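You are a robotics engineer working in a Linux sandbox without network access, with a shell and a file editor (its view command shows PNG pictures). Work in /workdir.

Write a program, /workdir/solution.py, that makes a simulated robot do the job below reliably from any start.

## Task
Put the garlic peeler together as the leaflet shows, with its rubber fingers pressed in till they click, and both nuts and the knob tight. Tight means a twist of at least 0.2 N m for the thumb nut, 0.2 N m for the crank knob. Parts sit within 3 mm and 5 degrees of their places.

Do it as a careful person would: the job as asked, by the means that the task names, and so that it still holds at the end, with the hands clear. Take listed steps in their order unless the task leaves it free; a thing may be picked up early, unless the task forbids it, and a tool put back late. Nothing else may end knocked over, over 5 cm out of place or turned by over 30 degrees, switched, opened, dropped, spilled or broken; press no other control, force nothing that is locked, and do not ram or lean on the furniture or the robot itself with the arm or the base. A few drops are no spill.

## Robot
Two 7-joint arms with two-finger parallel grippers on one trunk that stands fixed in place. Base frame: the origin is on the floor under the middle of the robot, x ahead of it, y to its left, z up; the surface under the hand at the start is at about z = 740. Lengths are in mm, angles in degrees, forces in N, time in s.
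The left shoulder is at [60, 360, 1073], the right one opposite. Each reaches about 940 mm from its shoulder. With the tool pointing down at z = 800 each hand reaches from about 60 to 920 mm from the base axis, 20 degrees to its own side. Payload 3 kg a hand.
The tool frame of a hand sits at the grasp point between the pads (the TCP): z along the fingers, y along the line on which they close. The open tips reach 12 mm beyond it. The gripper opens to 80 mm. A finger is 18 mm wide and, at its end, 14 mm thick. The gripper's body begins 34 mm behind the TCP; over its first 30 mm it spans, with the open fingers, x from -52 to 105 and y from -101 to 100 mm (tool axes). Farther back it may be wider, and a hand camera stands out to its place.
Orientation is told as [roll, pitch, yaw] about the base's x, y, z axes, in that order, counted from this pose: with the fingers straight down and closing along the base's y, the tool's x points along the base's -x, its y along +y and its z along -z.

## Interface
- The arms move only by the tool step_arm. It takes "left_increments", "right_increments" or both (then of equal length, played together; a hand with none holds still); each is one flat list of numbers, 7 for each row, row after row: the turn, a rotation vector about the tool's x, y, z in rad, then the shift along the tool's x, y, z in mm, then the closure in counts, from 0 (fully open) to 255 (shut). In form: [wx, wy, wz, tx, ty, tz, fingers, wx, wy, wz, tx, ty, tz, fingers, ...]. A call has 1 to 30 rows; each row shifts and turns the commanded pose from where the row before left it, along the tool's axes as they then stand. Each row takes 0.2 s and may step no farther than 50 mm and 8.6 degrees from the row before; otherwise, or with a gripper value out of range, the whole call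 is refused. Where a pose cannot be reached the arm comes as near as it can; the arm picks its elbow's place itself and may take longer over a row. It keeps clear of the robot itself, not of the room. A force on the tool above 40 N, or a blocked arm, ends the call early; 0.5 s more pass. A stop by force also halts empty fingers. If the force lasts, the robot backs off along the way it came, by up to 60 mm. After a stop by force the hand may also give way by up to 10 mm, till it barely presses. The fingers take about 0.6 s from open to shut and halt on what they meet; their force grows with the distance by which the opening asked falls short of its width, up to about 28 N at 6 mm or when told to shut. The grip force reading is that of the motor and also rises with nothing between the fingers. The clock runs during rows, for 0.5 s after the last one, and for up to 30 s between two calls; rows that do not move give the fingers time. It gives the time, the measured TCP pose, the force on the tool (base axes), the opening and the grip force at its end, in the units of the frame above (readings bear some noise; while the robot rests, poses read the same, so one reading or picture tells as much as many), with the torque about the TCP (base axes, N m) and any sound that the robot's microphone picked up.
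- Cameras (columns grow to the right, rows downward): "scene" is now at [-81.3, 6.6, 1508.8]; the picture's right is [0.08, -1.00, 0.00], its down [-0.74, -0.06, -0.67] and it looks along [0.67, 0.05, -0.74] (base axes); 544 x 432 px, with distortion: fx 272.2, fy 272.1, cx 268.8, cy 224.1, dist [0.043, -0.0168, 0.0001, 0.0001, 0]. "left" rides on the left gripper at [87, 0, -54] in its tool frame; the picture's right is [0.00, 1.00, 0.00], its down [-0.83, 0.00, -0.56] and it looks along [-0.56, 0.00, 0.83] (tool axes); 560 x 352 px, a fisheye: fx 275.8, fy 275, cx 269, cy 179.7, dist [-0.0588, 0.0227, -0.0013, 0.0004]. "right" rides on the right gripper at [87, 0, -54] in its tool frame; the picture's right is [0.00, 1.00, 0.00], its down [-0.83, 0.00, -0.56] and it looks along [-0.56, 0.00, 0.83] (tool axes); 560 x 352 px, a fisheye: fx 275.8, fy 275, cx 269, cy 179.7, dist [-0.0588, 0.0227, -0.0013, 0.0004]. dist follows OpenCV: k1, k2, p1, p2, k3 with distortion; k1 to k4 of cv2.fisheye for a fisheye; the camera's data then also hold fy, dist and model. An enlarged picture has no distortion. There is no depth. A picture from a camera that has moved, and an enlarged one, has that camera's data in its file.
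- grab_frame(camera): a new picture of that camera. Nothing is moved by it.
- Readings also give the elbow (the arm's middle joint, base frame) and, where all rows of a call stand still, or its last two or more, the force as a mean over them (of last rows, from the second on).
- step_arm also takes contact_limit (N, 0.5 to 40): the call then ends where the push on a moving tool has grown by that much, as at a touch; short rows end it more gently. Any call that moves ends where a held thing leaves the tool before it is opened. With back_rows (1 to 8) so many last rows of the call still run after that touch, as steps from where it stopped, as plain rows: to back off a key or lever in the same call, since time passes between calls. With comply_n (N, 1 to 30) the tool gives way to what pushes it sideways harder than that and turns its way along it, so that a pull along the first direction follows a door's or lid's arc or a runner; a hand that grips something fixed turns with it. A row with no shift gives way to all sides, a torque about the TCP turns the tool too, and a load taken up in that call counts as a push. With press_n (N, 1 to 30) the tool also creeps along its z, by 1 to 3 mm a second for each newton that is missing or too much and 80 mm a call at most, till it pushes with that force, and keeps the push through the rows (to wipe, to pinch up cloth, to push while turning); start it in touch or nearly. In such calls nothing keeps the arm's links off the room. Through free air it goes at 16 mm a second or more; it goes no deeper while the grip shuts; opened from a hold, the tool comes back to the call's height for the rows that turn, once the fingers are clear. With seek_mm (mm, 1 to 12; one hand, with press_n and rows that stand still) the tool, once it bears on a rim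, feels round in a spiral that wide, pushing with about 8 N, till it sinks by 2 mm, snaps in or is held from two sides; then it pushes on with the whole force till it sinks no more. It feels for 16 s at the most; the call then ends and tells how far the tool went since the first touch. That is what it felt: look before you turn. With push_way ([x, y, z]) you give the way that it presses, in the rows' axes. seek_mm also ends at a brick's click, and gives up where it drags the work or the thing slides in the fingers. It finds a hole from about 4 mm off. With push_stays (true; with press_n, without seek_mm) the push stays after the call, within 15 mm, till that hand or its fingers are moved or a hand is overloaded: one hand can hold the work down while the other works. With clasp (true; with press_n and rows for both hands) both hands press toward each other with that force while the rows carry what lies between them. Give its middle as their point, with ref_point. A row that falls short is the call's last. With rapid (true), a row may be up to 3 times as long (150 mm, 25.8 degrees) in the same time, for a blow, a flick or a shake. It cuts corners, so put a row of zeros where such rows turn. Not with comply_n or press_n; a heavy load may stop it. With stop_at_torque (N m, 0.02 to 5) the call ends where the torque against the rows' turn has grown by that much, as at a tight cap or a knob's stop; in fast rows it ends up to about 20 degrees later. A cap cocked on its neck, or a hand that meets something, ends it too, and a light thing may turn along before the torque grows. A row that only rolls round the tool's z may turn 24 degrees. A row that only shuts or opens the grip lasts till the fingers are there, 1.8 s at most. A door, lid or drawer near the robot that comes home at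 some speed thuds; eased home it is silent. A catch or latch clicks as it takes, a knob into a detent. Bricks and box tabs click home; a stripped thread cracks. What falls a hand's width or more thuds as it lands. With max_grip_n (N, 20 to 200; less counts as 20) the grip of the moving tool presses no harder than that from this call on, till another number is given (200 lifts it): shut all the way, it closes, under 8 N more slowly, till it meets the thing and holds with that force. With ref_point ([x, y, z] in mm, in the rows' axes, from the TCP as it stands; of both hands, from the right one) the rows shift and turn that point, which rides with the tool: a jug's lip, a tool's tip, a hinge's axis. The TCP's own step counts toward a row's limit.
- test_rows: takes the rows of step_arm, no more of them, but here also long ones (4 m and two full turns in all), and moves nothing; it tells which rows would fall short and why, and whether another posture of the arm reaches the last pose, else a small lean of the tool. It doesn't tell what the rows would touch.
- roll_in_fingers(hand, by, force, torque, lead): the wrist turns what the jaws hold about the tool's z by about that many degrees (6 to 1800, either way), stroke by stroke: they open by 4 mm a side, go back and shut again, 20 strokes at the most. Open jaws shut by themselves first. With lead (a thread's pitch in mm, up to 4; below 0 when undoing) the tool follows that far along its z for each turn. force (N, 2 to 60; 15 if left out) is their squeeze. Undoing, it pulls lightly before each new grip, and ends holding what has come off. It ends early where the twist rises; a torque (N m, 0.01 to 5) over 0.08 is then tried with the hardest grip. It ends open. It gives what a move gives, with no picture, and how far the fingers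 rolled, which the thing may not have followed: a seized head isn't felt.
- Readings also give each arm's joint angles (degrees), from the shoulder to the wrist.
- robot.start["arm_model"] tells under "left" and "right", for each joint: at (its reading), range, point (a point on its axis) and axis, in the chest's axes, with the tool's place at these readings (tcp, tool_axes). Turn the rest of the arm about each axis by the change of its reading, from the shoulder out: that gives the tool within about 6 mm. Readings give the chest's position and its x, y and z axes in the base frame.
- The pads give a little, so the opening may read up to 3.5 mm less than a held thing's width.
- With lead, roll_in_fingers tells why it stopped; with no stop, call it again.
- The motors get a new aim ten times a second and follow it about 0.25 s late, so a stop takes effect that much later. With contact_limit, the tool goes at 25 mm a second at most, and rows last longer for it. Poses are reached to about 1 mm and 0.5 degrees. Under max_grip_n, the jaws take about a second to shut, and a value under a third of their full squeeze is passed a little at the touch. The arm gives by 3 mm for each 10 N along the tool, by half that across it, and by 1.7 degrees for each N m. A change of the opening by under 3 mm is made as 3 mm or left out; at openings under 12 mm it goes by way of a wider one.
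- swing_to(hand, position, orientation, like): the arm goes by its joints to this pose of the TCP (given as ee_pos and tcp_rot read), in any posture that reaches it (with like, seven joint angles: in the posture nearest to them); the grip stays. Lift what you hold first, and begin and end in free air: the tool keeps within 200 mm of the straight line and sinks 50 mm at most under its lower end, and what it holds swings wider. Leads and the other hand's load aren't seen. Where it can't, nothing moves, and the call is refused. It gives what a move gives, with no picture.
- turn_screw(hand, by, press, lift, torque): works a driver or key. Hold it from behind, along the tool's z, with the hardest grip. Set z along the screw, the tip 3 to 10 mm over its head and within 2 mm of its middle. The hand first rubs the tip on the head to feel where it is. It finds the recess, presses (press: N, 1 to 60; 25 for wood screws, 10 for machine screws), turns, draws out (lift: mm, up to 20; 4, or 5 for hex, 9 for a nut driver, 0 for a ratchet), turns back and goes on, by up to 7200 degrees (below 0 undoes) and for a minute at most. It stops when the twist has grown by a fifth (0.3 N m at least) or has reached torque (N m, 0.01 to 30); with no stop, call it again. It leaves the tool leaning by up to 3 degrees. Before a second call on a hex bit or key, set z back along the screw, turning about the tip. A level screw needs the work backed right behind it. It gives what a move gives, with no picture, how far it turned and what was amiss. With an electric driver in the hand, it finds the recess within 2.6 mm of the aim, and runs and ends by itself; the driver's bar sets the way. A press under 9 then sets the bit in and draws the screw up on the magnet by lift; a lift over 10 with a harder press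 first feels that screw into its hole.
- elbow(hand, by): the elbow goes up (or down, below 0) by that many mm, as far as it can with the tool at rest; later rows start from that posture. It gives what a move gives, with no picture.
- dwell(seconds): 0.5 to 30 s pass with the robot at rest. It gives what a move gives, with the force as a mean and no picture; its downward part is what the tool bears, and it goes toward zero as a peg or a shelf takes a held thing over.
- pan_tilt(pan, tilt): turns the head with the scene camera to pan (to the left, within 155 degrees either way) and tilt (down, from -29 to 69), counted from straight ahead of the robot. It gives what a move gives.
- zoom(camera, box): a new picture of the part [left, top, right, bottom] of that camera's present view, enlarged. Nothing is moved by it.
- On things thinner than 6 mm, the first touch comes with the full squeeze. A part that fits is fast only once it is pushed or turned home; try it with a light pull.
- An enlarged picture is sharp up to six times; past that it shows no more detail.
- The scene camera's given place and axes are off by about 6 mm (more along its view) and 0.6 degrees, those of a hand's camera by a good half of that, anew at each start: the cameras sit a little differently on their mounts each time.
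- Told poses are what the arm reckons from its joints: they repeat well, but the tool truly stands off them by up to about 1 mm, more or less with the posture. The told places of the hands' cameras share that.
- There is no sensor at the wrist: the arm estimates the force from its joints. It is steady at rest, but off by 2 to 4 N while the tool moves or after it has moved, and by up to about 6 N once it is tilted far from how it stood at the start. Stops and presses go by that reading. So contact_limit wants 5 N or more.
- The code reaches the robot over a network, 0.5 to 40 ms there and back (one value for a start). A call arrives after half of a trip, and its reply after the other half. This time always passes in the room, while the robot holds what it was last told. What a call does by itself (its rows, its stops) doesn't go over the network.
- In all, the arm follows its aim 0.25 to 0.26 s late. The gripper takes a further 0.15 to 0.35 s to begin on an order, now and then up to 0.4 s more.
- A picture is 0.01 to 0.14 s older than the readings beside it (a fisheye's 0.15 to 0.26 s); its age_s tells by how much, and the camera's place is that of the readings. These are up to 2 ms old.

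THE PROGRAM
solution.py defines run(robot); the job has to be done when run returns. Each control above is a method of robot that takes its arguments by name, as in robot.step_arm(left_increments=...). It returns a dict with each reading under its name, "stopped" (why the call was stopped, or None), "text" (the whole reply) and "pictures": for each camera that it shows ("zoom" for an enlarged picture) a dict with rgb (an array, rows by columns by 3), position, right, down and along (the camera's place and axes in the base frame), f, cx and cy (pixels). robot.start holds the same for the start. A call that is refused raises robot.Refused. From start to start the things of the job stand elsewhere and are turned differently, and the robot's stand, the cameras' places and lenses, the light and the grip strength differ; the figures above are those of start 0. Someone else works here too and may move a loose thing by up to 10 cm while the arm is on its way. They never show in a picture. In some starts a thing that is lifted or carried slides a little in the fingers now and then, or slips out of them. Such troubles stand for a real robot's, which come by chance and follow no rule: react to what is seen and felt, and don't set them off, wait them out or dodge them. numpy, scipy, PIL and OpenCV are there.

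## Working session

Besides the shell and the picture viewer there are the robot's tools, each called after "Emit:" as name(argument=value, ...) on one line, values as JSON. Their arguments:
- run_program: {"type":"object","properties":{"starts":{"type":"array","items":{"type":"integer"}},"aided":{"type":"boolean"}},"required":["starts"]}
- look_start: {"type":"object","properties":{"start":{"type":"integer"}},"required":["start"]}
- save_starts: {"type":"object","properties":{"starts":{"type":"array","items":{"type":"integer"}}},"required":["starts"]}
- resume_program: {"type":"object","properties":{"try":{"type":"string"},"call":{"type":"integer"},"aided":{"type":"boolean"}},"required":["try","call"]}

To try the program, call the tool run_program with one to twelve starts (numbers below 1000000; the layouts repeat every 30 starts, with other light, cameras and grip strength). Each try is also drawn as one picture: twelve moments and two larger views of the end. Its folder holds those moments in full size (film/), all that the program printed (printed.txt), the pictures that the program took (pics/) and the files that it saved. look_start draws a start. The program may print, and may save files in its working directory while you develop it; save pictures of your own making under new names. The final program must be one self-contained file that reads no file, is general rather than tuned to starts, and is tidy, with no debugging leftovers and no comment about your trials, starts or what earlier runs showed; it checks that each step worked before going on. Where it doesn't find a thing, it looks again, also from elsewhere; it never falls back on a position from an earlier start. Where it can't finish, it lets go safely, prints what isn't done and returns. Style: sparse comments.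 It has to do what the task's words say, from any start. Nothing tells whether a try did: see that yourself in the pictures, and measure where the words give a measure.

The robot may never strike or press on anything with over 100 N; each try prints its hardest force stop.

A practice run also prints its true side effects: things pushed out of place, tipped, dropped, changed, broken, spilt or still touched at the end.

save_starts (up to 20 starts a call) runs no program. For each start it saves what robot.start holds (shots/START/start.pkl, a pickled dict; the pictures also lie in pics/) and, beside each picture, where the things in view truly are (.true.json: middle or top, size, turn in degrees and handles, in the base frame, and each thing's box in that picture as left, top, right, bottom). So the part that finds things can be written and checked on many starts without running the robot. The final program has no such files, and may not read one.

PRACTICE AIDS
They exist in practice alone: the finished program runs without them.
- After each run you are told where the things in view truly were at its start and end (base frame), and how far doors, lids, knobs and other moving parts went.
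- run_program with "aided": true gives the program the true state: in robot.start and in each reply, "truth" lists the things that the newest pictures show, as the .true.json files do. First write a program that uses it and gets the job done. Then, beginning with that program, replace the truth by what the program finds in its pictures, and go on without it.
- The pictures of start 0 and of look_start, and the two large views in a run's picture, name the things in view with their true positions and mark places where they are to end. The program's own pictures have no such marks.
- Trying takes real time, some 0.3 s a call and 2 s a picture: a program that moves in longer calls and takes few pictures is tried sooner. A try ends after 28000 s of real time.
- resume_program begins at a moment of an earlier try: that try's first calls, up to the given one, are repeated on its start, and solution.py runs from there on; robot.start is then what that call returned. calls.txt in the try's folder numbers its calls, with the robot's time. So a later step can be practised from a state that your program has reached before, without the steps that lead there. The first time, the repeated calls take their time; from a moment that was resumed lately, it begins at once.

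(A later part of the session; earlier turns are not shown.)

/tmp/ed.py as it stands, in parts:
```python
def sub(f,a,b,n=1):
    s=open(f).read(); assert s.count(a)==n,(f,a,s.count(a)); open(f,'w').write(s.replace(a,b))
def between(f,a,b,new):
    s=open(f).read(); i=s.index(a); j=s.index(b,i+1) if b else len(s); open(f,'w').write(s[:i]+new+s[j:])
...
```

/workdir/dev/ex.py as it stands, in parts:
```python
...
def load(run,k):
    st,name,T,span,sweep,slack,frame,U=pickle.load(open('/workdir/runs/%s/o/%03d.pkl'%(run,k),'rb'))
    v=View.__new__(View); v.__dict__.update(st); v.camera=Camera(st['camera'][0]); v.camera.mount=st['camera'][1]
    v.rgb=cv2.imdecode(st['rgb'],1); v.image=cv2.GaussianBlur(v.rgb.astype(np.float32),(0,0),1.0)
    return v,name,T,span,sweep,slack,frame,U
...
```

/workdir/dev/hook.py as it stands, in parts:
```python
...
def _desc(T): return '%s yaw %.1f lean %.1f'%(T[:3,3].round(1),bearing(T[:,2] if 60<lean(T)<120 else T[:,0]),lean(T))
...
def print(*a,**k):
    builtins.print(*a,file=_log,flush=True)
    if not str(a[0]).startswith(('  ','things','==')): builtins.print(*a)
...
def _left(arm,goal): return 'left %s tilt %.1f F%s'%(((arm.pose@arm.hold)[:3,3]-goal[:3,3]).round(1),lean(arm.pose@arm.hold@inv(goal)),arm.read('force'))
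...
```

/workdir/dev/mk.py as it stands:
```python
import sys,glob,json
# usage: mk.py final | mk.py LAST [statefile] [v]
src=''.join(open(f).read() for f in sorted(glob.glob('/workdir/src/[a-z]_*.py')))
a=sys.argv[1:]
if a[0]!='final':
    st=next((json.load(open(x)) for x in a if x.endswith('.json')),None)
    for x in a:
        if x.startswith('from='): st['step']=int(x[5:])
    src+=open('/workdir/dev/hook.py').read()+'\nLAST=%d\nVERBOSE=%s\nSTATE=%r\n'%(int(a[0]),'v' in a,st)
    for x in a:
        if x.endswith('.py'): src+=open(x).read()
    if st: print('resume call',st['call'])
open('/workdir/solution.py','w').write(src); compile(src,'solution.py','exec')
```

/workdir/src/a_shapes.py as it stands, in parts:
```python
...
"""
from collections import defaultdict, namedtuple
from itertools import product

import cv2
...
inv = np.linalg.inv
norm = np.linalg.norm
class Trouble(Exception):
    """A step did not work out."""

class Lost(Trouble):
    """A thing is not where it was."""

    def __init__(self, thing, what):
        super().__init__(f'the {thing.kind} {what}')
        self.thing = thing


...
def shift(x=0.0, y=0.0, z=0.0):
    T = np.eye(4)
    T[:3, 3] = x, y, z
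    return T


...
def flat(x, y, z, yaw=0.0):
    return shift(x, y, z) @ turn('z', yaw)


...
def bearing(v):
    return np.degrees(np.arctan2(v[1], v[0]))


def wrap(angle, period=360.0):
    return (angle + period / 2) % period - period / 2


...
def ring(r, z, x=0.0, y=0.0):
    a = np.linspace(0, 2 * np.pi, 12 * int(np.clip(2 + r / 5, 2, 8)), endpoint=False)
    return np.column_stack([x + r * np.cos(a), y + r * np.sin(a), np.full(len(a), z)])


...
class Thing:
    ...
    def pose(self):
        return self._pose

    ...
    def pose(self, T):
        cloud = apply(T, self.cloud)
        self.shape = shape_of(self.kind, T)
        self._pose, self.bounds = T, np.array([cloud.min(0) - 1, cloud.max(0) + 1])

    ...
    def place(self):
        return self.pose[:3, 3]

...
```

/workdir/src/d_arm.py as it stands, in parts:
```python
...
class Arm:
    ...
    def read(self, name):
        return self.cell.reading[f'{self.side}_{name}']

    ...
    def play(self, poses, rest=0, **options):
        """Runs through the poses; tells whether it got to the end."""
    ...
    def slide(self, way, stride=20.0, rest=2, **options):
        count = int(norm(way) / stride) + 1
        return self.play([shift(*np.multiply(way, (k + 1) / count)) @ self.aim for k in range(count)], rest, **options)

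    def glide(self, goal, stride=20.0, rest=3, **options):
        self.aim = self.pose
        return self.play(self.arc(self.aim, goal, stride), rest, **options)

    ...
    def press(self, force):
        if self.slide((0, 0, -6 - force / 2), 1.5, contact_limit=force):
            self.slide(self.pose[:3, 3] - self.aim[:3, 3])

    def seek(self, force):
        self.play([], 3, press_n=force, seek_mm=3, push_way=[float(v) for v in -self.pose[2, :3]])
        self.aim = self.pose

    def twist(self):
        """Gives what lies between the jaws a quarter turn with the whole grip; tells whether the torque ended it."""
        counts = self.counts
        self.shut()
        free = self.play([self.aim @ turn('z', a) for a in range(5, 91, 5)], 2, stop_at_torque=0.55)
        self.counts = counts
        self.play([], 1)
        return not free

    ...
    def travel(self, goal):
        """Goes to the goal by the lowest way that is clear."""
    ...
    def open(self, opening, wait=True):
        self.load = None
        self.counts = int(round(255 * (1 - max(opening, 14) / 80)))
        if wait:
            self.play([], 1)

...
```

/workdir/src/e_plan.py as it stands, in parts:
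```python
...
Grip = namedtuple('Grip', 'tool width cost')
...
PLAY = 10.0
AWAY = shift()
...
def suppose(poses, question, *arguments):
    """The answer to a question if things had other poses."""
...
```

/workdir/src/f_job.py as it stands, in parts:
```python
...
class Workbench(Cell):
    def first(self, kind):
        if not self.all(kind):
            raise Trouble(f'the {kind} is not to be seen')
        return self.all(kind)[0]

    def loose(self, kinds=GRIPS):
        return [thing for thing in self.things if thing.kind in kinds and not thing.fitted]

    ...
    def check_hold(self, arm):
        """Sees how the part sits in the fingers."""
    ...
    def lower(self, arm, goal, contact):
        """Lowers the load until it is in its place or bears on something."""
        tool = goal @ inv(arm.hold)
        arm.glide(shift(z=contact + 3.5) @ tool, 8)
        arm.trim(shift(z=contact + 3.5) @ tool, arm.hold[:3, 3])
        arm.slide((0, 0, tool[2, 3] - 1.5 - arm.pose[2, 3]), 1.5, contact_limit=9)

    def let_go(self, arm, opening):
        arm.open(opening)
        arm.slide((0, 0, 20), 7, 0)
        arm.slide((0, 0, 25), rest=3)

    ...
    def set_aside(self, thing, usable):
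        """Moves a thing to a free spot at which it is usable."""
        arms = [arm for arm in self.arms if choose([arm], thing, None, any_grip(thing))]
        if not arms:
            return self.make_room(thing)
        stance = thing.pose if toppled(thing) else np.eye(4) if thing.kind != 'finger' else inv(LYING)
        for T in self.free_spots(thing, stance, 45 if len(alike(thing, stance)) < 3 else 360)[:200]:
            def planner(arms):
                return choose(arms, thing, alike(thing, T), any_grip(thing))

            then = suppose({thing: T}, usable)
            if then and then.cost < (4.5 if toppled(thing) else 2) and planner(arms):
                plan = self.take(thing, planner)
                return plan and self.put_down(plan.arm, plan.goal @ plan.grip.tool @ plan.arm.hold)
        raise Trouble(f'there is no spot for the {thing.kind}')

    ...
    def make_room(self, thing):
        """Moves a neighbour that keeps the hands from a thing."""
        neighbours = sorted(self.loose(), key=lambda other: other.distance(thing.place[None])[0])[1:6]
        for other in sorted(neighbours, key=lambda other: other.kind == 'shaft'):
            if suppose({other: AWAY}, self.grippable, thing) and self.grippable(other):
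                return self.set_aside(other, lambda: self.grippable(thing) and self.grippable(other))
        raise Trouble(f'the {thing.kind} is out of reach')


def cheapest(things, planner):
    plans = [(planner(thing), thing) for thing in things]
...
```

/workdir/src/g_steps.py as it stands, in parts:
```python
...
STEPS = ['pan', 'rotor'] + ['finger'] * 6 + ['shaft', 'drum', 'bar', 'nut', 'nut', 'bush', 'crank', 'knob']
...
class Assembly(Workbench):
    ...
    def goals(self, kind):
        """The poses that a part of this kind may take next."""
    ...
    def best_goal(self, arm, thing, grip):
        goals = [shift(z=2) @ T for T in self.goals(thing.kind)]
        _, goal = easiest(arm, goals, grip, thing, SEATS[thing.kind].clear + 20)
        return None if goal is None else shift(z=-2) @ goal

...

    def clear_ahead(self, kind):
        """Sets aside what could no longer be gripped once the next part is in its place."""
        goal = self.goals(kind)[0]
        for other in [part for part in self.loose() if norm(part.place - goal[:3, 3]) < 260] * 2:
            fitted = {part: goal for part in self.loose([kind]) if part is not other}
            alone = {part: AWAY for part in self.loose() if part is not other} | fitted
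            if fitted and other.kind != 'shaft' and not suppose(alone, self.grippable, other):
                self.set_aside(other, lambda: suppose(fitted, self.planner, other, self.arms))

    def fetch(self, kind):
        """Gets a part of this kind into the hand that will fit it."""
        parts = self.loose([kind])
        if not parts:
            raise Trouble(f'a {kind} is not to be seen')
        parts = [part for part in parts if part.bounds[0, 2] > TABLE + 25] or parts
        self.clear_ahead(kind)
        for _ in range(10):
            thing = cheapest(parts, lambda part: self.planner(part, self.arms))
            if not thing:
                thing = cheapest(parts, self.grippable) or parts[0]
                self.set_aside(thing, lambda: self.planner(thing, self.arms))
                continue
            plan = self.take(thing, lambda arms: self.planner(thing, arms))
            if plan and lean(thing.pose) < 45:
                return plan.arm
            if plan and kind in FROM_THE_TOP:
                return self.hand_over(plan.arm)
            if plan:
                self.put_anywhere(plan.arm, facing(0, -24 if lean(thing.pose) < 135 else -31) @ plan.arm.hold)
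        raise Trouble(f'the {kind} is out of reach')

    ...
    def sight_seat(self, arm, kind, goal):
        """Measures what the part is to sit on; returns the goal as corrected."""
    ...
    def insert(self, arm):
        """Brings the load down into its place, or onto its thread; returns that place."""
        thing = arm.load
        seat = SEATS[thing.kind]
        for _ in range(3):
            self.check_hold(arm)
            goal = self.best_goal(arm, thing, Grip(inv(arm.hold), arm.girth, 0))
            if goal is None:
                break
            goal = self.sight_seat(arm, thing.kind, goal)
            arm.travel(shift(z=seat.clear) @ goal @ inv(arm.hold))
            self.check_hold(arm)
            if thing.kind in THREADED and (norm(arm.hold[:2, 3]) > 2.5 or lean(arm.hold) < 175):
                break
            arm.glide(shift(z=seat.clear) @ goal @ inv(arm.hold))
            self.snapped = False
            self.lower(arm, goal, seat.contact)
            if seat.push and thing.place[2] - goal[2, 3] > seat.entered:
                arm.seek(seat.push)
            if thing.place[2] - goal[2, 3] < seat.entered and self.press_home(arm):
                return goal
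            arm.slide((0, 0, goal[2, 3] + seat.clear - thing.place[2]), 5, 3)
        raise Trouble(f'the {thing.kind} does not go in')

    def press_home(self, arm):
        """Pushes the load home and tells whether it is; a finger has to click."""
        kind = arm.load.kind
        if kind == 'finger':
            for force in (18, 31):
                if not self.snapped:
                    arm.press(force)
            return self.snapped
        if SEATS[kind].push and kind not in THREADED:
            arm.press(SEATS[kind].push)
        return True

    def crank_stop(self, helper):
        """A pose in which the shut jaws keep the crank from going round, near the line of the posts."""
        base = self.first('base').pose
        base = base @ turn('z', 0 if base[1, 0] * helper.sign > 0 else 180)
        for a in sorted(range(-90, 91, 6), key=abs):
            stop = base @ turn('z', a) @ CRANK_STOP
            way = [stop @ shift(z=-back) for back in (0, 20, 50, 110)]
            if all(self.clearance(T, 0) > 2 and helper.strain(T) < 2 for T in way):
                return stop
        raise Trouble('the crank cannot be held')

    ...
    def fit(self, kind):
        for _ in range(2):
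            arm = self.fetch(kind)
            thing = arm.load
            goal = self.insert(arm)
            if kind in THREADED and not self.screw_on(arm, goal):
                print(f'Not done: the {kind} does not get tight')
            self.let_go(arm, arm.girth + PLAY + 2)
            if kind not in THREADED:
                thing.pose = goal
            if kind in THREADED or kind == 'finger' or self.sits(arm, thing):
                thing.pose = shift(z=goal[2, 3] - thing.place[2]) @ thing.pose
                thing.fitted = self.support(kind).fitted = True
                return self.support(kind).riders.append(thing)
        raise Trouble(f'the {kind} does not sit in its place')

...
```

```bash
cd /workdir; cat dev/hook.py; ls runs/031_start17/pics | wc -l;  ls runs/031_start17/pics | tail -5
```

```text
# ======== DEV HOOKS
import os, pickle, json, time, traceback
from scipy.spatial.transform import Rotation
np.set_printoptions(suppress=True, linewidth=160, precision=2)
class _D: n=0; k=0; t0=time.time(); job=None; truth=None; keys=0; known={}; sv=0
def _desc(T): return '%s yaw %.1f lean %.1f'%(T[:3,3].round(1),bearing(T[:,2] if 60<lean(T)<120 else T[:,0]),lean(T))
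def _name(shape): return next((k for k,s in SHAPES.items() if s is shape),'?')
def _truth(tr):
    for t in (tr if isinstance(tr,list) else tr.get('things',[])):
        p=np.array(t.get('centre') or t.get('top') or (0,0,0),float); n=t.get('name'); old=_D.known.setdefault(n,[])
        held=[a.load for a in _D.job.arms if a.load] if _D.job else []
        if not any(norm(p-q)<3 for q in old) and not any(norm(h.place-p)<70 for h in held):
            if _D.n>12: print('  TRUTH',{k:v for k,v in t.items() if k not in('box','handles','size')})
            old.append(p)
class _Robot:
    def __init__(s,r): s.r=r; s.start=r.start; s.Refused=r.Refused; _D.truth=r.start.get('truth')
    def __getattr__(s,name):
        def f(**a):
            out=getattr(s.r,name)(**a); _D.n+=1
            if out.get('truth'): _truth(out['truth'])
            if name=='roll_in_fingers' and not _D.keys: _D.keys=1; print('  keys',[k for k in out if 'left' not in k and 'right' not in k])
            if name in('zoom','grab_frame'): return out
            h=a.get('hand') or ('left' if 'left_increments' in a else 'right')
            extra=[l for l in out['text'].split('\n') if not l.startswith(('t:','left','right','chest','head pan','stops so far'))]
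            opts={k:v for k,v in a.items() if 'increments' not in k}
            if VERBOSE or extra or out['stopped'] or (opts and name!='pan_tilt'):
                if 'stop_at_torque' in a: extra.append('M%s'%out[h+'_moment'])
                e=(np.array(out[h+'_ee_pos'])-_D.job.arms[h=='right'].aim[:3,3]).round(1).tolist() if _D.job else ''
                print(('  #%d t%.0f %s %s %s p%s e%s F%s w%.1f %s %s'%(_D.n,out['t'],name.replace('step_arm',''),h[0],opts or '',out[h+'_ee_pos'],e,np.round(out[h+'_force']).astype(int).tolist(),out[h+'_grip_width'],np.round(out[h+'_joint angles']).astype(int).tolist() if VERBOSE and len(a.get(h+'_increments',''))>70 and not opts or name in('elbow','swing_to','roll_in_fingers') else '',' | '.join(extra))).replace(', ',' '))
            return out
        return f
def _save(view,shape,T,T0,label):
    im=np.clip(view.rgb*1.3,0,255).astype(np.uint8)
    for u in view.outline(shape,T,200)[1]: cv2.circle(im,(int(u[0]*8),int(u[1]*8)),8,(0,255,255),-1,cv2.LINE_AA,3)
    cv2.putText(im,label,(4,16),0,.55,(255,255,255),2); cv2.putText(im,label,(4,16),0,.55,(0,0,0),1)
    os.makedirs('o',exist_ok=True); cv2.imwrite('o/%03d.jpg'%_D.k,im[...,::-1])
_locate=locate
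def locate(view,shape,T,span,sweep,slack,frame=None):
    U,share=_locate(view,shape,T,span,sweep,slack,frame)
    if view.camera.name!='scene':
        _D.k+=1; F=shift(*apply(T,shape.centre)) if frame is None else frame
        d=inv(F)@U@inv(T)@F; who=traceback.extract_stack()[-2].name.strip('<>')
        if who=='genexpr': who='spot'
        _save(view,shape,U,T,'%d %s %s %s %.2f'%(_D.k,view.camera.name,who,_name(shape),share))
        st=dict(view.__dict__); st.pop('image'); st['camera']=(view.camera.name,view.camera.mount); st['rgb']=cv2.imencode('.png',view.rgb)[1]
        pickle.dump((st,_name(shape),T,span,sweep,slack,frame,U),open('o/%03d.pkl'%_D.k,'wb'))
        print('  [%d] %s %s %s share %.2f d%s r%s -> %s'%(_D.k,view.camera.name[0],who,_name(shape),share,d[:3,3].round(1),Rotation.from_matrix(d[:3,:3]).as_rotvec(degrees=True).round(1),_desc(U)))
    return U,share
_refine=refine
def refine(views,shape,T,frame,slack,reach):
    U,share=_refine(views,shape,T,frame,slack,reach)
    if len(views)>1: print('      both %.2f d%s -> %s'%(share,(inv(frame)@U@inv(T)@frame)[:3,3].round(1),_desc(U)))
    return U,share
_calibrate=calibrate
def calibrate(camera,sightings,known=None):
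    r=_calibrate(camera,sightings,known); m=camera.mount
    print('  calib',camera.name,'misfit %.2f'%r[0],m[:3,3],Rotation.from_matrix(m[:3,:3]).as_rotvec(degrees=True),_desc(r[1])); return r
def _dump(job,step):
    th=job.things
    st=dict(step=step,call=_D.n,things=[(t.kind,t.pose.tolist(),t.fitted,[th.index(r) for r in t.riders if r in th]) for t in th],seen=[t.seen for t in th],scene=job.scene.mount.tolist(),
        arms=[(a.camera.mount.tolist(),a.eye.tolist(),a.counts,a.parked,a.home.tolist()) for a in job.arms],table=cv2.convexHull(cv2.findNonZero(job.top.table)).tolist(),
        start={k:job.robot.start[k] for k in('arm_model','chest position')},lens=[{k:np.array(v).tolist() for k,v in a.lens.items() if k!='rgb'} for a in job.arms])
    json.dump(st,open('state%02d.json'%step,'w'))
def _load(robot,st):
    robot.start=dict(robot.start); robot.start.update(st['start'])
    robot.start['pictures']={s:dict(l,rgb=np.zeros((352,560,3),np.uint8)) for s,l in zip(('left','right'),st['lens'])}; robot.start['pictures']['scene']=dict(position=[-81,7,1509])
    job=Assembly(robot); _D.n=st['call']
    job.things=[Thing(k,np.array(p)) for k,p,f,r in st['things']]
    for t,(k,p,f,r) in zip(job.things,st['things']): t.fitted=f; t.riders=[job.things[i] for i in r]
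    for t,v in zip(job.things,st.get('seen',[])): t.seen=v
    job.scene.mount=np.array(st['scene'])
    for a,(m,e,c,p,h) in zip(job.arms,st['arms']): a.camera.mount=np.array(m); a.eyes=[np.array(e)]*20; a.counts=c; a.parked=p; a.home=np.array(h)
    job.top=Chart.__new__(Chart); job.top.table=np.zeros(Chart.SIZE[::-1],np.uint8); cv2.fillConvexPoly(job.top.table,np.array(st['table'],np.int32),1)
    return job
import builtins
_log=open('log.txt','w')
def print(*a,**k):
    builtins.print(*a,file=_log,flush=True)
    if not str(a[0]).startswith(('  ','things','==')): builtins.print(*a)
def _wrap(cls,name,say):
    f=getattr(cls,name)
    def g(self,*a,**k):
        r=f(self,*a,**k); m=say(self,r,*a)
        if m: print('  >',m)
        return r
    setattr(cls,name,g)
def _left(arm,goal): return 'left %s tilt %.1f F%s'%(((arm.pose@arm.hold)[:3,3]-goal[:3,3]).round(1),lean(arm.pose@arm.hold@inv(goal)),arm.read('force'))
_wrap(Workbench,'lower',lambda s,r,arm,goal,c:'lower '+_left(arm,goal))
_wrap(Assembly,'press_home',lambda s,r,arm:'pressed snap %s z %.1f F%s'%(s.snapped,arm.load.place[2]-TABLE-SEATS[arm.load.kind].height,arm.read('force')))
_wrap(Assembly,'tighten',lambda s,r,*a:'tighten %s'%r)
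_wrap(Workbench,'grasp',lambda s,r,arm,th,grip,rise:'grasp %s %s w%.1f/%.1f cost %.1f gap %.1f'%(th.kind,th.origin[:3,3].round(),arm.width,grip.width,grip.cost,s.clearance(th.origin@grip.tool,grip.width+PLAY,[th])))
_wrap(Workbench,'put_down',lambda s,r,arm,goal:'put down at %s'%goal[:3,3].round())
_wrap(Workbench,'look_around',lambda s,r:'things %s missing %s'%([(t.kind,t.place.round().astype(int).tolist()[:2]) for t in s.things if not t.fitted],s.missing()))
_sv=Workbench.scene_views
def _scene_views(self):
    vs=_sv(self); _D.sv+=1
    pickle.dump(dict(views=[dict(rgb=cv2.imencode('.png',v.rgb)[1],told=v.told,f=v.f,centre=v.centre) for v in vs],mount=self.scene.mount,things=[(t.kind,t.pose,t.fitted) for t in self.things]),open('survey%02d.pkl'%_D.sv,'wb'))
    return vs
Workbench.scene_views=_scene_views
def _traced(f):
    def g(*a):
        try: return f(*a)
        except Exception as e:
            print('  !!',repr(e),' < '.join('%s:%d'%(x.name,x.lineno) for x in traceback.extract_tb(e.__traceback__)[:0:-1])); raise
    return g
def run(robot):
    robot=_Robot(robot)
    try:
        if STATE: job=_D.job=_load(robot,STATE)
        else:
            job=_D.job=Assembly(robot); job.persist(_traced(job.get_bearings))
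        for i in range(STATE['step'] if STATE else 0,LAST):
            _dump(job,i); _D.step=i; print('== step',i,STEPS[i],'call',_D.n,'t %.0f'%job.reading['t'],'real %.0f'%(time.time()-_D.t0))
            if i in globals().get('SURVEYS',()): job.scene_views()
            job.persist(_traced(job.fit),STEPS[i])
        _dump(job,LAST); job.free_hands(); print('all done, real %.0f'%(time.time()-_D.t0))
    except Exception:
        print('step',getattr(_D,'step',-1),traceback.format_exc()[-500:])

_travel=Arm.travel
def _trav(self,goal):
    try: _travel(self,goal)
    except Trouble as e:
        print('  travel failed: goal',self.coordinates(goal).round(),'at',self.coordinates(self.pose).round(),'joints',self.read('joint angles'),'strain %.2f'%self.strain(goal)); raise
Arm.travel=_trav
326
622_zoom.png
623_zoom.json
623_zoom.png
626_zoom.json
626_zoom.png
```

```bash
cd /workdir; ls runs/031_start17/pics | grep -E "^48|^49" ; python - <<'E'
import json,glob,numpy as np
for f in sorted(glob.glob('runs/031_start17/pics/4[89]*.json')):
    d=json.load(open(f))
    if 'true' in f: continue
    r=np.array(d['right']); print(f[-16:],np.round(d['position'],1),'yaw of right %.2f'%np.degrees(np.arctan2(r[1],r[0])),np.round(d['along'],3))
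E
```

```text
480_zoom.json
480_zoom.png
490_zoom.json
490_zoom.png
492_zoom.json
492_zoom.png
494_zoom.json
494_zoom.png
cs/480_zoom.json [540.9 193.4 941.4] yaw of right 68.13 [ 0.53  -0.206 -0.822]
cs/490_zoom.json [540.7 193.  940.9] yaw of right 66.81 [ 0.539 -0.206 -0.817]
cs/492_zoom.json [ 566.1 -160.5  989.9] yaw of right -41.55 [ 0.118  0.125 -0.985]
cs/494_zoom.json [619.5 -97.1 947.4] yaw of right -41.53 [ 0.111  0.127 -0.986]
```

```bash
cd /workdir; cp -r src /tmp/src_ctx9; cat /tmp/ed.py; python - <<'E'
exec(open('/tmp/ed.py').read())
sub(A,'''class Lost(Trouble):''','''class Stuck(Trouble):
    """There is no way to move a thing as matters stand."""


class Lost(Trouble):''')
sub(A,'''from collections import defaultdict, namedtuple
''','''from collections import defaultdict, namedtuple
from contextlib import suppress
''')
sub(F,"raise Trouble(f'there is no spot for the {thing.kind}')","raise Stuck(f'there is no spot for the {thing.kind}')")
sub(F,'''        raise Trouble(f'the {thing.kind} is out of reach')


def cheapest''','''        raise Stuck(f'the {thing.kind} is out of reach')


def cheapest''')
sub(F,'''        raise Trouble(f'the {thing.kind} is out of reach')
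    return plan''','''        raise Stuck(f'the {thing.kind} is out of reach')
    return plan''')
between(G,'    def clear_ahead(','    def fetch(','''    def clear_ahead(self):
        """Sets aside what could no longer be gripped when its turn comes."""
        for other in [part for part in self.loose() if norm(part.place - self.first('base').place) < 260] * 2:
            earlier = {part: self.goals(part.kind)[0] for part in self.loose(STEPS[:STEPS.index(other.kind)])}
            alone = {part: AWAY for part in self.loose() if part is not other} | earlier
            if earlier and other.kind != 'shaft' and not suppose(alone, self.grippable, other):
                with suppress(Stuck):
                    self.set_aside(other, lambda: suppose(earlier, self.planner, other, self.arms))

''')
sub(G,'self.clear_ahead(kind)','self.clear_ahead()')
sub(D,'''    def twist(self):''','''    def stir(self, size):
        """Bears lightly on the load and moves it in a ring, then to and fro about its middle."""
        middle = shift(*self.load.place)
        moves = [shift(z=-2.5)] + [shift(*point) for point in ring(size, -2.5)[::2]]
        moves += [flat(0, 0, -2.5, size * k / 4) for k in (0, 1, 2, 3, 3, 2, 1, 0, -1, -2, -3, -3, -2, -1, 0)]
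        self.play([middle @ move @ inv(middle) @ self.aim for move in moves], 1)

    def twist(self):''')
sub(G,'''            if seat.push and thing.place[2] - goal[2, 3] > seat.entered:
                arm.seek(seat.push)
''','''            aligned = thing.kind != 'bar' or self.find_studs(arm, goal)
            if aligned and seat.push and thing.place[2] - goal[2, 3] > seat.entered:
                arm.seek(seat.push)
''')
sub(G,'''    def press_home(self, arm):''','''    def find_studs(self, arm, goal):
        """Works both holes of the bar over the studs; a push with one end still on top would tilt it."""
        for size in (1.6, 2.2, 2.8):
            if arm.load.place[2] - goal[2, 3] > 16:
                arm.stir(size)
                arm.slide((0, 0, goal[2, 3] - 1.5 - arm.load.place[2]), 1.5, contact_limit=8)
        return arm.load.place[2] - goal[2, 3] <= 16

    def press_home(self, arm):''')
sub(G,'''    def crank_stop(self, helper):''','''    def tamp(self, arm):
        """Pushes the bush down with the fingertips on its flange, where it cannot slide between them."""
        arm.open(arm.girth + PLAY)
        arm.slide((0, 0, 13), 5)
        arm.open(18)
        arm.press(31)

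    def crank_stop(self, helper):''')
sub(G,'''            self.let_go(arm, arm.girth + PLAY + 2)
            if kind not in''','''            if kind == 'bush':
                self.tamp(arm)
            self.let_go(arm, arm.girth + PLAY + 2)
            if kind not in''')
E
grep -n "suppress\|def ring" -A1 src/*.py | head; python dev/mk.py 14 runs/031_start17/state10.json
```

```text
def sub(f,a,b,n=1):
    s=open(f).read(); assert s.count(a)==n,(f,a,s.count(a)); open(f,'w').write(s.replace(a,b))
def between(f,a,b,new):
    s=open(f).read(); i=s.index(a); j=s.index(b,i+1) if b else len(s); open(f,'w').write(s[:i]+new+s[j:])
A,B,C,D,E,F,G=('/workdir/src/%s.py'%n for n in('a_shapes','b_vision','c_survey','d_arm','e_plan','f_job','g_steps'))
src/a_shapes.py:6:from contextlib import suppress
src/a_shapes.py-7-from itertools import product
--
src/a_shapes.py:82:def ring(r, z, x=0.0, y=0.0):
src/a_shapes.py-83-    a = np.linspace(0, 2 * np.pi, 12 * int(np.clip(2 + r / 5, 2, 8)), endpoint=False)
--
src/g_steps.py:62:                with suppress(Stuck):
src/g_steps.py-63-                    self.set_aside(other, lambda: suppose(earlier, self.planner, other, self.arms))
resume call 467
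```

```bash
cd /workdir; cat > dev/x_bar.py <<'E'

_ins=Assembly.insert
def _insert(self,arm):
    thing=arm.load
    if thing.kind=='bar':
        for off in ((0,0,0),(0,0,1.2),(2.2,0,0),(0,2.2,0),(0,1.2,-0.8),(-1.5,-1.5,0.7),(0,0,-1.8)):
            self.check_hold(arm)
            goal=self.best_goal(arm,thing,Grip(inv(arm.hold),arm.girth,0))
            goal=self.sight_seat(arm,'bar',goal); print('  OFF',off,'goal',_desc(goal))
            goal=goal@flat(off[0],off[1],0,off[2])
            arm.travel(shift(z=50)@goal@inv(arm.hold)); self.check_hold(arm); arm.glide(shift(z=50)@goal@inv(arm.hold))
            self.lower(arm,goal,24)
            print('  yaw error %.2f'%wrap(bearing(thing.pose[:,0])-bearing(goal[:,0])))
            print('  RESULT',self.find_studs(arm,goal),_left(arm,goal))
            arm.slide((0,0,goal[2,3]+50-thing.place[2]),5,3)
    return _ins(self,arm)
Assembly.insert=_insert
E
python dev/mk.py 11 runs/031_start17/state10.json dev/x_bar.py
```

```text
resume call 467
```

Emit:
resume_program(try="031_start17", call=467, aided=true)

```text
start 17: the program ran to its end; ended at 1084 s after 135 calls; force stops 0; side effects: none; picture: runs/032_start17/film.png
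truly, at the start (base frame, mm): peeler base middle [620.0, 162.0, 798.0], turned -88.0 degrees; skin pan middle [655.0, 450.0, 751.0], turned 100.0 degrees; peeler rotor middle [475.0, 367.0, 757.0], turned -178.0 degrees; drive shaft middle [440.0, -147.0, 790.0], turned -90.0 degrees; peeling drum middle [650.0, -159.0, 776.0], turned -86.0 degrees; bearing bar middle [513.0, 150.0, 757.0], turned -90.0 degrees; brass bush middle [366.0, 71.0, 749.0], turned 16.0 degrees; peeler crank middle [441.0, 493.0, 764.0], turned 122.0 degrees; rubber finger middle [348.0, 161.0, 747.0], turned 167.0 degrees; rubber finger middle [468.0, 231.0, 747.0], turned -62.0 degrees; rubber finger middle [520.0, -65.0, 747.0], turned -25.0 degrees; rubber finger middle [496.0, -111.0, 747.0], turned 66.0 degrees; rubber finger middle [471.0, 71.0, 747.0], turned -144.0 degrees; rubber finger middle [722.0, 35.0, 747.0], turned 61.0 degrees; thumb nut middle [397.0, 266.0, 748.0], turned -86.0 degrees; thumb nut middle [369.0, -102.0, 748.0], turned 92.0 degrees
truly, at the end (base frame, mm): peeler base middle [620.0, 162.0, 798.0], turned -88.0 degrees; skin pan middle [621.0, 162.0, 766.0], turned 38.0 degrees; peeler rotor middle [620.0, 162.0, 782.0], turned 155.0 degrees; drive shaft middle [620.0, 162.0, 830.0], turned -24.0 degrees; peeling drum middle [621.0, 162.0, 794.0], turned -29.0 degrees; bearing bar middle [620.0, 162.0, 837.0], turned 92.0 degrees; brass bush middle [366.0, 71.0, 749.0], turned 16.0 degrees; peeler crank middle [441.0, 493.0, 764.0], turned 122.0 degrees; rubber finger middle [657.0, 144.0, 787.0], turned -49.0 degrees; rubber finger middle [623.0, 121.0, 787.0], turned 52.0 degrees; rubber finger middle [586.0, 138.0, 787.0], turned 12.0 degrees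; rubber finger middle [583.0, 179.0, 787.0], turned 116.0 degrees; rubber finger middle [617.0, 203.0, 787.0], turned 145.0 degrees; rubber finger middle [654.0, 185.0, 787.0], turned -128.0 degrees; thumb nut middle [397.0, 266.0, 748.0], turned -86.0 degrees; thumb nut middle [369.0, -102.0, 748.0], turned 92.0 degrees
all done, real 1240
```

```bash
cd /workdir; grep -v "TRUTH\|check_hold" runs/032_start17/log.txt | cut -c1-150
```

```text
== step 10 bar call 467 t 831 real 761
  [1] l spot bar share 0.92 d[-1.  -0.2  1.2] r[0.  0.  0.1] -> [538.6 329.4 740.7] yaw 179.7 lean 0.4
  [2] l spot bar share 0.84 d[-0.2  0.4  0.1] r[ 0.  0. -0.] -> [538.4 329.8 740.8] yaw -0.3 lean 0.4
      both 0.82 d[ 0.1 -0.1  0. ] -> [538.4 329.7 740.8] yaw -0.3 lean 0.4
  #473 t842  l {'contact_limit': 9} p[539.1 329.6 753.8] e[0.8 -0.1 -0.0] F[2 2 2] w47.6  
  > grasp bar [538. 330. 741.] w37.7/38.0 cost 0.0 gap 14.3
  [4] l spot stud share 0.64 d[ 0.6 -0.3  0.4] r[-0. -0. -0.] -> [626.   64.  740.4] yaw 92.2 lean 0.0
  [5] l spot stud share 0.64 d[-0.4  0.4  0.7] r[ 0. -0.  0.] -> [618.1 260.3 740.7] yaw 92.2 lean 0.0
  OFF (0, 0, 0) goal [622.  162.2 832. ] yaw -87.7 lean 0.0
  #487 t862  l {'contact_limit': 9} p[621.6 161.3 869.6] e[0.2 -0.2 25.2] F[1 1 -1] w37.7  stopped in row 7 (left hand): the force on the tool changed
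  > lower left [ 0.1 -0.2 23.9] tilt 0.4 F[0.7, 1.1, -0.8]
  yaw error -0.27
  #489 t872  l {'contact_limit': 8} p[620.8 161.3 851.5] e[-0.8 0.0 7.4] F[1 2 0] w37.7  stopped in row 15 (left hand): the force on the tool changed 
  RESULT True left [-0.6 -0.1  5.8] tilt 0.5 F[0.9, 1.7, 0.1]
  [8] l spot stud share 0.73 d[-0.2  0.2  0.6] r[-0. -0.  0.] -> [625.8  64.4 740.6] yaw 92.3 lean 0.0
  [9] l spot stud share 0.62 d[ 0.5 -0.1  0.7] r[ 0. -0.  0.] -> [618.5 260.2 740.6] yaw 92.3 lean 0.0
  OFF (0, 0, 1.2) goal [622.1 162.3 832. ] yaw -87.9 lean 0.0
  #503 t891  l {'contact_limit': 9} p[621.5 162.6 870.1] e[-0.5 0.1 25.9] F[1 2 0] w37.7  stopped in row 6 (left hand): the force on the tool changed 
  > lower left [-0.1  0.  24.2] tilt 0.2 F[1.4, 1.8, -0.5]
  yaw error 0.29
  #505 t899  l {'contact_limit': 8} p[621.6 162.4 863.0] e[0.1 -0.2 18.6] F[1 1 -1] w37.7  stopped in row 5 (left hand): the force on the tool changed
  #507 t907  l {'contact_limit': 8} p[622.1 162.5 860.1] e[0.5 0.1 15.6] F[1 1 0] w37.7  stopped in row 5 (left hand): the force on the tool changed b
  RESULT True left [ 0.5 -0.2 14.3] tilt 0.4 F[0.8, 0.6, -0.4]
  [12] l spot stud share 0.58 d[ 0.1 -0.   0.6] r[-0. -0.  0.] -> [625.9  64.3 740.6] yaw 92.1 lean 0.0
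  [13] l spot stud share 0.61 d[-0.5  0.   0.8] r[ 0. -0.  0.] -> [618.1 260.2 740.8] yaw 92.1 lean 0.0
  OFF (2.2, 0, 0) goal [622.  162.3 832. ] yaw -87.7 lean 0.0
  #519 t924  l {'contact_limit': 9} p[621.3 159.4 869.9] e[-0.5 -0.4 25.7] F[1 1 0] w37.7  stopped in row 6 (left hand): the force on the tool changed
  > lower left [-0.3  0.3 24.3] tilt 0.1 F[1.0, 1.2, 0.3]
  yaw error 0.23
  #521 t932  l {'contact_limit': 8} p[621.3 160.6 857.0] e[0.0 1.2 11.3] F[3 5 -1] w37.7  stopped in row 9 (left hand): the force on the tool changed 
  RESULT True left [-0.4  1.4 11.4] tilt 0.2 F[2.9, 4.8, -1.0]
  [16] l spot stud share 0.59 d[ 0.3 -0.   0.7] r[-0. -0.  0.] -> [626.2  64.3 740.7] yaw 92.3 lean 0.0
  [17] l spot stud share 0.62 d[-0.3  0.   0.6] r[ 0. -0.  0.] -> [618.1 260.2 740.6] yaw 92.3 lean 0.0
  OFF (0, 2.2, 0) goal [622.2 162.3 832. ] yaw -87.6 lean 0.0
  #532 t948  l {'contact_limit': 9} p[624.5 161.1 869.6] e[0.7 -0.2 25.8] F[0 0 0] w37.7  stopped in row 7 (left hand): the force on the tool changed 
  > lower left [ 0.7 -0.2 24.1] tilt 0.1 F[0.4, 0.0, 0.1]
  yaw error -0.12
  #534 t955  l {'contact_limit': 8} p[624.3 160.9 869.5] e[-0.2 -0.2 27.9] F[1 1 -1] w37.7  stopped in row 4 (left hand): the force on the tool change
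  #536 t964  l {'contact_limit': 8} p[623.4 161.0 863.5] e[-0.9 0.1 19.1] F[0 2 -2] w37.7  stopped in row 6 (left hand): the force on the tool changed
  #538 t971  l {'contact_limit': 8} p[623.1 161.6 860.9] e[-0.3 0.6 17.0] F[0 0 -3] w37.7  stopped in row 3 (left hand): the force on the tool changed
  RESULT True left [-0.7  0.3 15.4] tilt 0.1 F[-0.2, 0.5, -3.1]
  [20] l spot stud share 0.76 d[-0.9 -0.7  0.5] r[0. 0. 0.] -> [625.3  63.6 740.5] yaw 92.4 lean 0.0
  [21] l spot stud share 0.74 d[0.3 0.2 0.5] r[-0.  0.  0.] -> [617.6 259.6 740.5] yaw 92.4 lean 0.0
  OFF (0, 1.2, -0.8) goal [621.4 161.6 832. ] yaw -87.7 lean 0.0
  #552 t991  l {'contact_limit': 9} p[622.0 159.5 858.7] e[-0.3 -0.2 15.1] F[2 -1 2] w37.7  stopped in row 13 (left hand): the force on the tool chang
  > lower left [-0.1 -0.3 13.6] tilt 0.5 F[1.9, -0.8, 1.8]
  yaw error 0.17
  RESULT True left [-0.1 -0.3 13.6] tilt 0.5 F[1.9, -0.8, 1.8]
  [24] l spot stud share 0.55 d[0.8 0.6 0.7] r[-0. -0. -0.] -> [626.2  64.3 740.7] yaw 92.3 lean 0.0
  [25] l spot stud share 0.66 d[-0.1  0.1  0.8] r[ 0. -0.  0.] -> [618.3 260.2 740.8] yaw 92.3 lean 0.0
  OFF (-1.5, -1.5, 0.7) goal [622.2 162.2 832. ] yaw -87.7 lean 0.0
  #564 t1008  l {'contact_limit': 9} p[620.1 161.9 869.0] e[0.0 -1.1 25.6] F[1 1 2] w37.7  stopped in row 7 (left hand): the force on the tool changed
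  > lower left [ 0.1 -0.7 24. ] tilt 0.2 F[1.0, 0.9, 1.8]
  yaw error 0.17
  #566 t1017  l {'contact_limit': 8} p[620.8 161.7 855.4] e[0.7 -0.2 12.0] F[2 -1 -1] w37.7  stopped in row 12 (left hand): the force on the tool chan
  RESULT True left [ 0.8 -1.  10.3] tilt 0.5 F[1.6, -1.2, -1.1]
  [28] l spot stud share 0.63 d[-0.2  0.   0.8] r[-0. -0. -0.] -> [626.   64.4 740.8] yaw 92.3 lean 0.0
  [29] l spot stud share 0.63 d[ 0.3 -0.1  0.7] r[ 0. -0. -0.] -> [618.4 260.1 740.7] yaw 92.3 lean 0.0
  OFF (0, 0, -1.8) goal [622.2 162.2 832. ] yaw -87.8 lean 0.0
  #578 t1034  l {'contact_limit': 9} p[622.3 161.2 862.3] e[0.3 -0.1 18.5] F[1 0 -1] w37.7  stopped in row 12 (left hand): the force on the tool chang
  > lower left [ 0.7  0.1 17.3] tilt 0.7 F[1.3, 0.1, -0.7]
  yaw error 0.38
  #580 t1042  l {'contact_limit': 8} p[621.1 161.3 861.9] e[-1.2 0.1 20.4] F[2 0 -1] w37.7  stopped in row 4 (left hand): the force on the tool change
  #582 t1050  l {'contact_limit': 8} p[621.0 161.3 854.3] e[-0.1 0.0 10.5] F[1 0 -3] w37.7  stopped in row 6 (left hand): the force on the tool change
  RESULT True left [-0.7  0.   9.3] tilt 0.3 F[1.2, 0.3, -3.0]
  [32] l spot stud share 0.65 d[ 0.  -0.7 -0.2] r[-0.  0.  0.] -> [626.   63.6 739.8] yaw 92.2 lean 0.0
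  [33] l spot stud share 0.72 d[-0.7 -0.1  0.4] r[0. 0. 0.] -> [617.7 259.4 740.4] yaw 92.2 lean 0.0
  #595 t1070  l {'contact_limit': 9} p[620.7 161.8 854.9] e[-0.6 0.4 11.1] F[0 1 3] w37.7  stopped in row 16 (left hand): the force on the tool change
  > lower left [-0.5 -0.3 10. ] tilt 0.4 F[0.4, 1.2, 2.9]
  #596 t1073  l {'press_n': 12 'seek_mm': 3 'push_way': [0.06279051952931337 0.0034837634120192577 0.9980206481079077]} p[620.5 162.2 844.7] e[-0.2 0.
  #597 t1075  l {'contact_limit': 12} p[620.7 162.1 844.7] e[0.2 -0.1 12.0] F[2 1 2] w37.7  stopped in row 5 (left hand): the force on the tool change
  > pressed snap False z -0.2 F[2.1, 0.9, 1.9]
  [35] l spot bar share 0.90 d[-0.5  1.2  0.6] r[ 0.   0.  -0.3] -> [621.3 162.7 832.6] yaw -87.9 lean 0.0
all done, real 1240
```

```bash
cd /workdir; grep "check_hold" runs/032_start17/log.txt | cut -c1-130 | awk '{print $1,$6,$7,$8,$9,$10,$11,$12,$13,$NF}' | head -20; python - <<'E'
exec(open('/tmp/ed.py').read())
sub(G,'for size in (1.6, 2.2, 2.8):','for size in (1.6, 2.2, 2.2, 2.8):')
sub(G,'return arm.load.place[2] - goal[2, 3] <= 16','return arm.load.place[2] - goal[2, 3] < 20')
E
cat dev/mock.py | head -80; (timeout 560 python dev/mock.py 16 0 1 2 3 4 5 6 > /tmp/m1.txt 2>&1 &) ; timeout 560 python dev/mock.py 7 8 9 10 11 12 13 > /tmp/m2.txt 2>&1; sleep 5; cut -c1-250 /tmp/m1.txt /tmp/m2.txt
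```

```text
[3] 0.86 d[0.1 0.4 0.6] r[0.5 0.4 0.1] -> 0.6
[6] 0.88 d[-0.2 0.1 0.2] r[ 0. 0.1 -0. 0.0
[7] 0.84 d[-1.3 -0. 0.2] r[-0.4 2.5 0.1] -> 2.7
[10] 0.89 d[ 0.4 -0. 0. ] r[-0.3 0. 0.3
[11] 0.87 d[ 1.4 -0. -0.2] r[-0.2 -5.2 0.4] 5.4
[14] 0.86 d[-0.1 0. 0. ] r[-0. 0. 0.] 0.3
[15] 0.87 d[ 0.2 0. -0.1] r[ 0.1 -0.6 0.6
[18] 0.86 d[-0.1 0. -0. ] r[ 0.1 0. 0.4
[19] 0.82 d[ 0.6 -0. -0.3] r[ 0.1 -4.8 4.9
[22] 0.84 d[ 0.1 -0. -0.1] r[-0.2 -0.1 -0. 0.8
[23] 0.88 d[-1.2 0. 0. ] r[-0.2 5.9 0.2] 6.0
[26] 0.85 d[ 0.6 0.1 -0.1] r[ 0.3 -0. 0.5
[27] 0.87 d[-0.1 -0.1 -0.1] r[-0.1 0.6 0.4] -> 1.1
[30] 0.85 d[-0. 0. 0.] r[-0. -0. -0.] -> 0.5
[31] 0.91 d[-1.6 0.1 0.1] r[ 0.1 5.1 -0.8] 5.3
[34] 0.90 d[-0.1 -0. 0. ] r[-0.1 0. 0. 0.0
exec(open('/workdir/dev/truth.py').read())
from scipy.spatial.transform import Rotation
import os
class Mock:
    class Refused(Exception): pass
    def __init__(s,n):
        s.start=pickle.load(open(f'/workdir/shots/{n}/start.pkl','rb')); s.r=dict(s.start); s.n=n; s.calls=0; s.t=0; s.w=27; s.notes=[]; s.zooms=0
        s.P=pickle.load(open((glob.glob(f'/workdir/runs/007_start{n}/pics.pkl')+glob.glob(f'/workdir/runs/024_start{n}/pics.pkl'))[0],'rb'))
    def reply(s,**k):
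        s.calls+=1; s.r=dict(s.r,stopped=None,text='heard: snap',t=s.t,**k); return s.r
    def note(s,m):
        import traceback
        m+=' in '+'<'.join(x.name for x in traceback.extract_stack()[-3:2:-1] if x.name not in('call','play','g','persist','run1','fit'))
        if not any(n.split(' in ')[1]==m.split(' in ')[1] and n[:8]==m[:8] for n in s.notes): s.notes.append(m)
    def step_arm(s,left_increments=None,right_increments=None,**o):
        json.dumps([left_increments,right_increments,o])
        arm=s.job.arms[left_increments is None]; rows=np.reshape(left_increments or right_increments,(-1,7)); T=arm.pose; h=arm.side
        assert 1<=len(rows)<=30
        for r in rows:
            a=np.degrees(norm(r[:3]))
            assert norm(r[3:6])<=50 and (a<=8.6 or norm(r[:2])<1e-6 and a<24),r
            T=T@shift(*r[3:6])@spin(np.degrees(r[:3])); s.t+=0.2
            if norm(r[:6])>1e-6:
                if arm.strain(T)==np.inf: s.note('REACH %s %s'%(h,arm.coordinates(T).round()))
                ign=[t for t in s.job.things if t is arm.load or t.distance(T[None,:3,3])[0]<16]
                g=s.job.clearance(T,arm.width,ign)
                if g<0: s.note('HIT %s %.0f at %s'%(h,g,T[:3,3].round()))
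        s.t+=.5
        w=80*(1-rows[-1,6]/255)
        if rows[-1,6]==255: w=s.w
        e=Rotation.from_matrix(T[:3,:3]@np.diag([-1.,1,-1])).as_euler('xyz',degrees=True)
        return s.reply(**{h+'_ee_pos':T[:3,3].tolist(),h+'_tcp_rot':e.tolist(),h+'_grip_width':w,h+'_moment':[0,0,.4]})
    def pan_tilt(s,**k): return s.reply()
    dwell=elbow=pan_tilt
    def roll_in_fingers(s,**k): return s.reply(**{'fingers rolled':720.,k['hand']+'_grip_width':42})
    def grab_frame(s,camera): s.k=0; return dict(pictures=dict(scene=s.P[0]))
    def zoom(s,camera,box):
        s.zooms+=1
        if camera=='scene': s.k+=1; return dict(pictures=dict(zoom=s.P[s.k]))
        assert box[0]>=0 and box[1]>=0 and box[2]<=560 and box[3]<=352,box
        arm=s.job.arms[camera=='right']; r,d,a,p=(arm.pose@arm.eyes[0])[:3].T
        return dict(pictures=dict(zoom=dict(rgb=np.zeros((50,50,3),np.uint8),position=p,right=r,down=d,along=a,f=30.,cx=25.,cy=25.)))
_loc,_ref=locate,refine
def locate(view,shape,T,*a): return _loc(view,shape,T,*a) if view.camera.name=='scene' else (T,.9)
def refine(views,shape,T,*a): return _ref(views,shape,T,*a) if views[0].camera.name=='scene' else (T,.9)
def pre(cls,name,fn):
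    f=getattr(cls,name)
    def g(self,*a): fn(self,*a); return f(self,*a)
    setattr(cls,name,g)
pre(Workbench,'grasp',lambda s,arm,th,grip,rise:(setattr(s.robot,'w',14 if th.kind=='finger' and grip.width<30 else grip.width),s.robot.log.append('%s:%s'%(th.kind[:2],arm.side[0]))))
pre(Assembly,'receive',lambda s,*a:setattr(s.robot,'w',13))
pre(Assembly,'crank_stop',lambda s,*a:setattr(s.robot,'w',0))
pre(Assembly,'turn_down',lambda s,*a:setattr(s.robot,'w',27))
pre(Workbench,'put_down',lambda s,*a:s.robot.log.append('PUT'))
def run1(n):
    m=Mock(n); m.log=[]; job=m.job=Assembly(m); t0=time.time()
    try:
        job.get_bearings()
        for k in STEPS: job.fit(k)
        job.free_hands()
    except Trouble as e: import traceback; m.notes.append('TROUBLE %s '%e+' < '.join(x.name for x in traceback.extract_tb(e.__traceback__)[:0:-1])+str([(t.kind,t.place.round().tolist()) for t in job.things if not t.fitted]))
    print(n,'%.0fs'%(time.time()-t0),'calls',m.calls,'zooms',m.zooms,'t %.0f'%m.t,' '.join(m.log)); [print('    ',x) for x in m.notes]; sys.stdout.flush()
if __name__=='__main__':
    for n in map(int,sys.argv[1:]): run1(n)
16 65s calls 478 zooms 138 t 1010 ba:r PUT pa:l ro:l fi:l fi:r fi:l fi:r PUT fi:l fi:l PUT fi:r fi:l PUT fi:r sh:l dr:r ba:r nu:l nu:r bu:r cr:l kn:r
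0 51s calls 455 zooms 137 t 940 pa:l ro:l fi:r fi:r fi:l fi:r PUT fi:r fi:l PUT fi:r fi:l PUT fi:l sh:l dr:r ba:l nu:l nu:l bu:l cr:l kn:l
     HIT left -0 at [713.  86. 826.] in slide<press<tamp
1 64s calls 504 zooms 142 t 1069 ba:l PUT bu:l PUT pa:l ro:r fi:r fi:r fi:l fi:l PUT fi:r fi:l PUT fi:l dr:r PUT fi:l PUT fi:r sh:l dr:r ba:l nu:r nu:r bu:r cr:l kn:l
     HIT right -0 at [577. 102. 826.] in slide<press<tamp
2 65s calls 492 zooms 142 t 1047 ba:r PUT pa:l ro:r fi:r fi:l fi:l fi:r fi:r PUT fi:l dr:r PUT fi:l PUT fi:r sh:l dr:r ba:r nu:r nu:l bu:l cr:l PUT cr:l kn:r
     HIT left -0 at [691.  52. 826.] in slide<press<tamp
3 52s calls 455 zooms 136 t 976 pa:l ro:l fi:r fi:l fi:l fi:l fi:l fi:l PUT fi:l sh:l dr:r ba:r PUT ba:l nu:l nu:r bu:l cr:l kn:r
4 53s calls 465 zooms 138 t 980 ba:l PUT pa:l ro:l fi:r fi:l fi:l fi:l fi:r PUT fi:l fi:r PUT fi:l sh:l dr:l ba:l nu:l nu:l bu:r cr:l kn:l
     HIT left -1 at [704.  83. 838.] in slide<press<press_home<insert
     HIT right -0 at [703.  63. 826.] in slide<press<tamp
5 42s calls 446 zooms 136 t 937 ba:l PUT pa:l ro:l fi:r fi:r fi:r fi:l fi:r fi:l PUT fi:r sh:l dr:r ba:l nu:l nu:r bu:l cr:l kn:l
7 62s calls 485 zooms 141 t 1023 pa:l ro:r fi:r fi:l fi:l fi:r PUT fi:r dr:r PUT fi:r PUT fi:l fi:l PUT fi:r sh:r dr:r ba:l nu:r nu:l bu:l cr:l kn:l
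     HIT left -1 at [658.  20. 834.] in slide<press<press_home<insert
8 47s calls 478 zooms 140 t 1020 ba:r PUT pa:l ro:l fi:r fi:r fi:l PUT fi:r fi:l fi:l PUT fi:r fi:r PUT fi:r sh:l dr:r ba:r nu:l nu:r bu:l cr:l kn:l
9 52s calls 487 zooms 139 t 1037 ba:r PUT pa:l ro:l fi:r fi:l fi:l fi:l PUT fi:r fi:l PUT fi:l fi:r PUT fi:l sh:l dr:l ba:r nu:l nu:r bu:l cr:l kn:r
10 63s calls 474 zooms 139 t 990 ba:l PUT pa:l ro:l fi:r fi:l fi:r fi:l fi:l PUT fi:l sh:l PUT fi:r PUT fi:r sh:l dr:r ba:l nu:l nu:r bu:r cr:l kn:l
     HIT right -0 at [635. 149. 826.] in slide<press<tamp
11 68s calls 472 zooms 139 t 1011 pa:l ro:l fi:l fi:l fi:l fi:l PUT fi:r fi:l PUT fi:l fi:l PUT fi:r sh:l dr:r ba:l nu:l nu:r bu:r cr:l kn:r
     HIT left -0 at [ 419. -229.  760.] in slide<grasp<take<set_aside<fetch
     HIT right -0 at [631. 126. 826.] in slide<press<tamp
12 71s calls 480 zooms 141 t 1020 pa:l ro:r fi:r fi:l fi:r fi:r PUT fi:l fi:r PUT fi:l dr:r PUT fi:r PUT fi:l sh:l dr:r ba:l nu:r nu:r bu:l cr:l kn:l
     HIT left -1 at [613.   1. 844.] in slide<press<press_home<insert
     HIT left -2 at [613.   1. 841.] in slide<let_go
     HIT left -0 at [603.  40. 826.] in slide<press<tamp
13 51s calls 446 zooms 137 t 925 pa:r ro:r fi:r fi:l fi:l fi:r fi:l PUT fi:l fi:r PUT fi:l sh:l dr:l ba:r nu:l nu:r bu:r cr:l kn:l
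```

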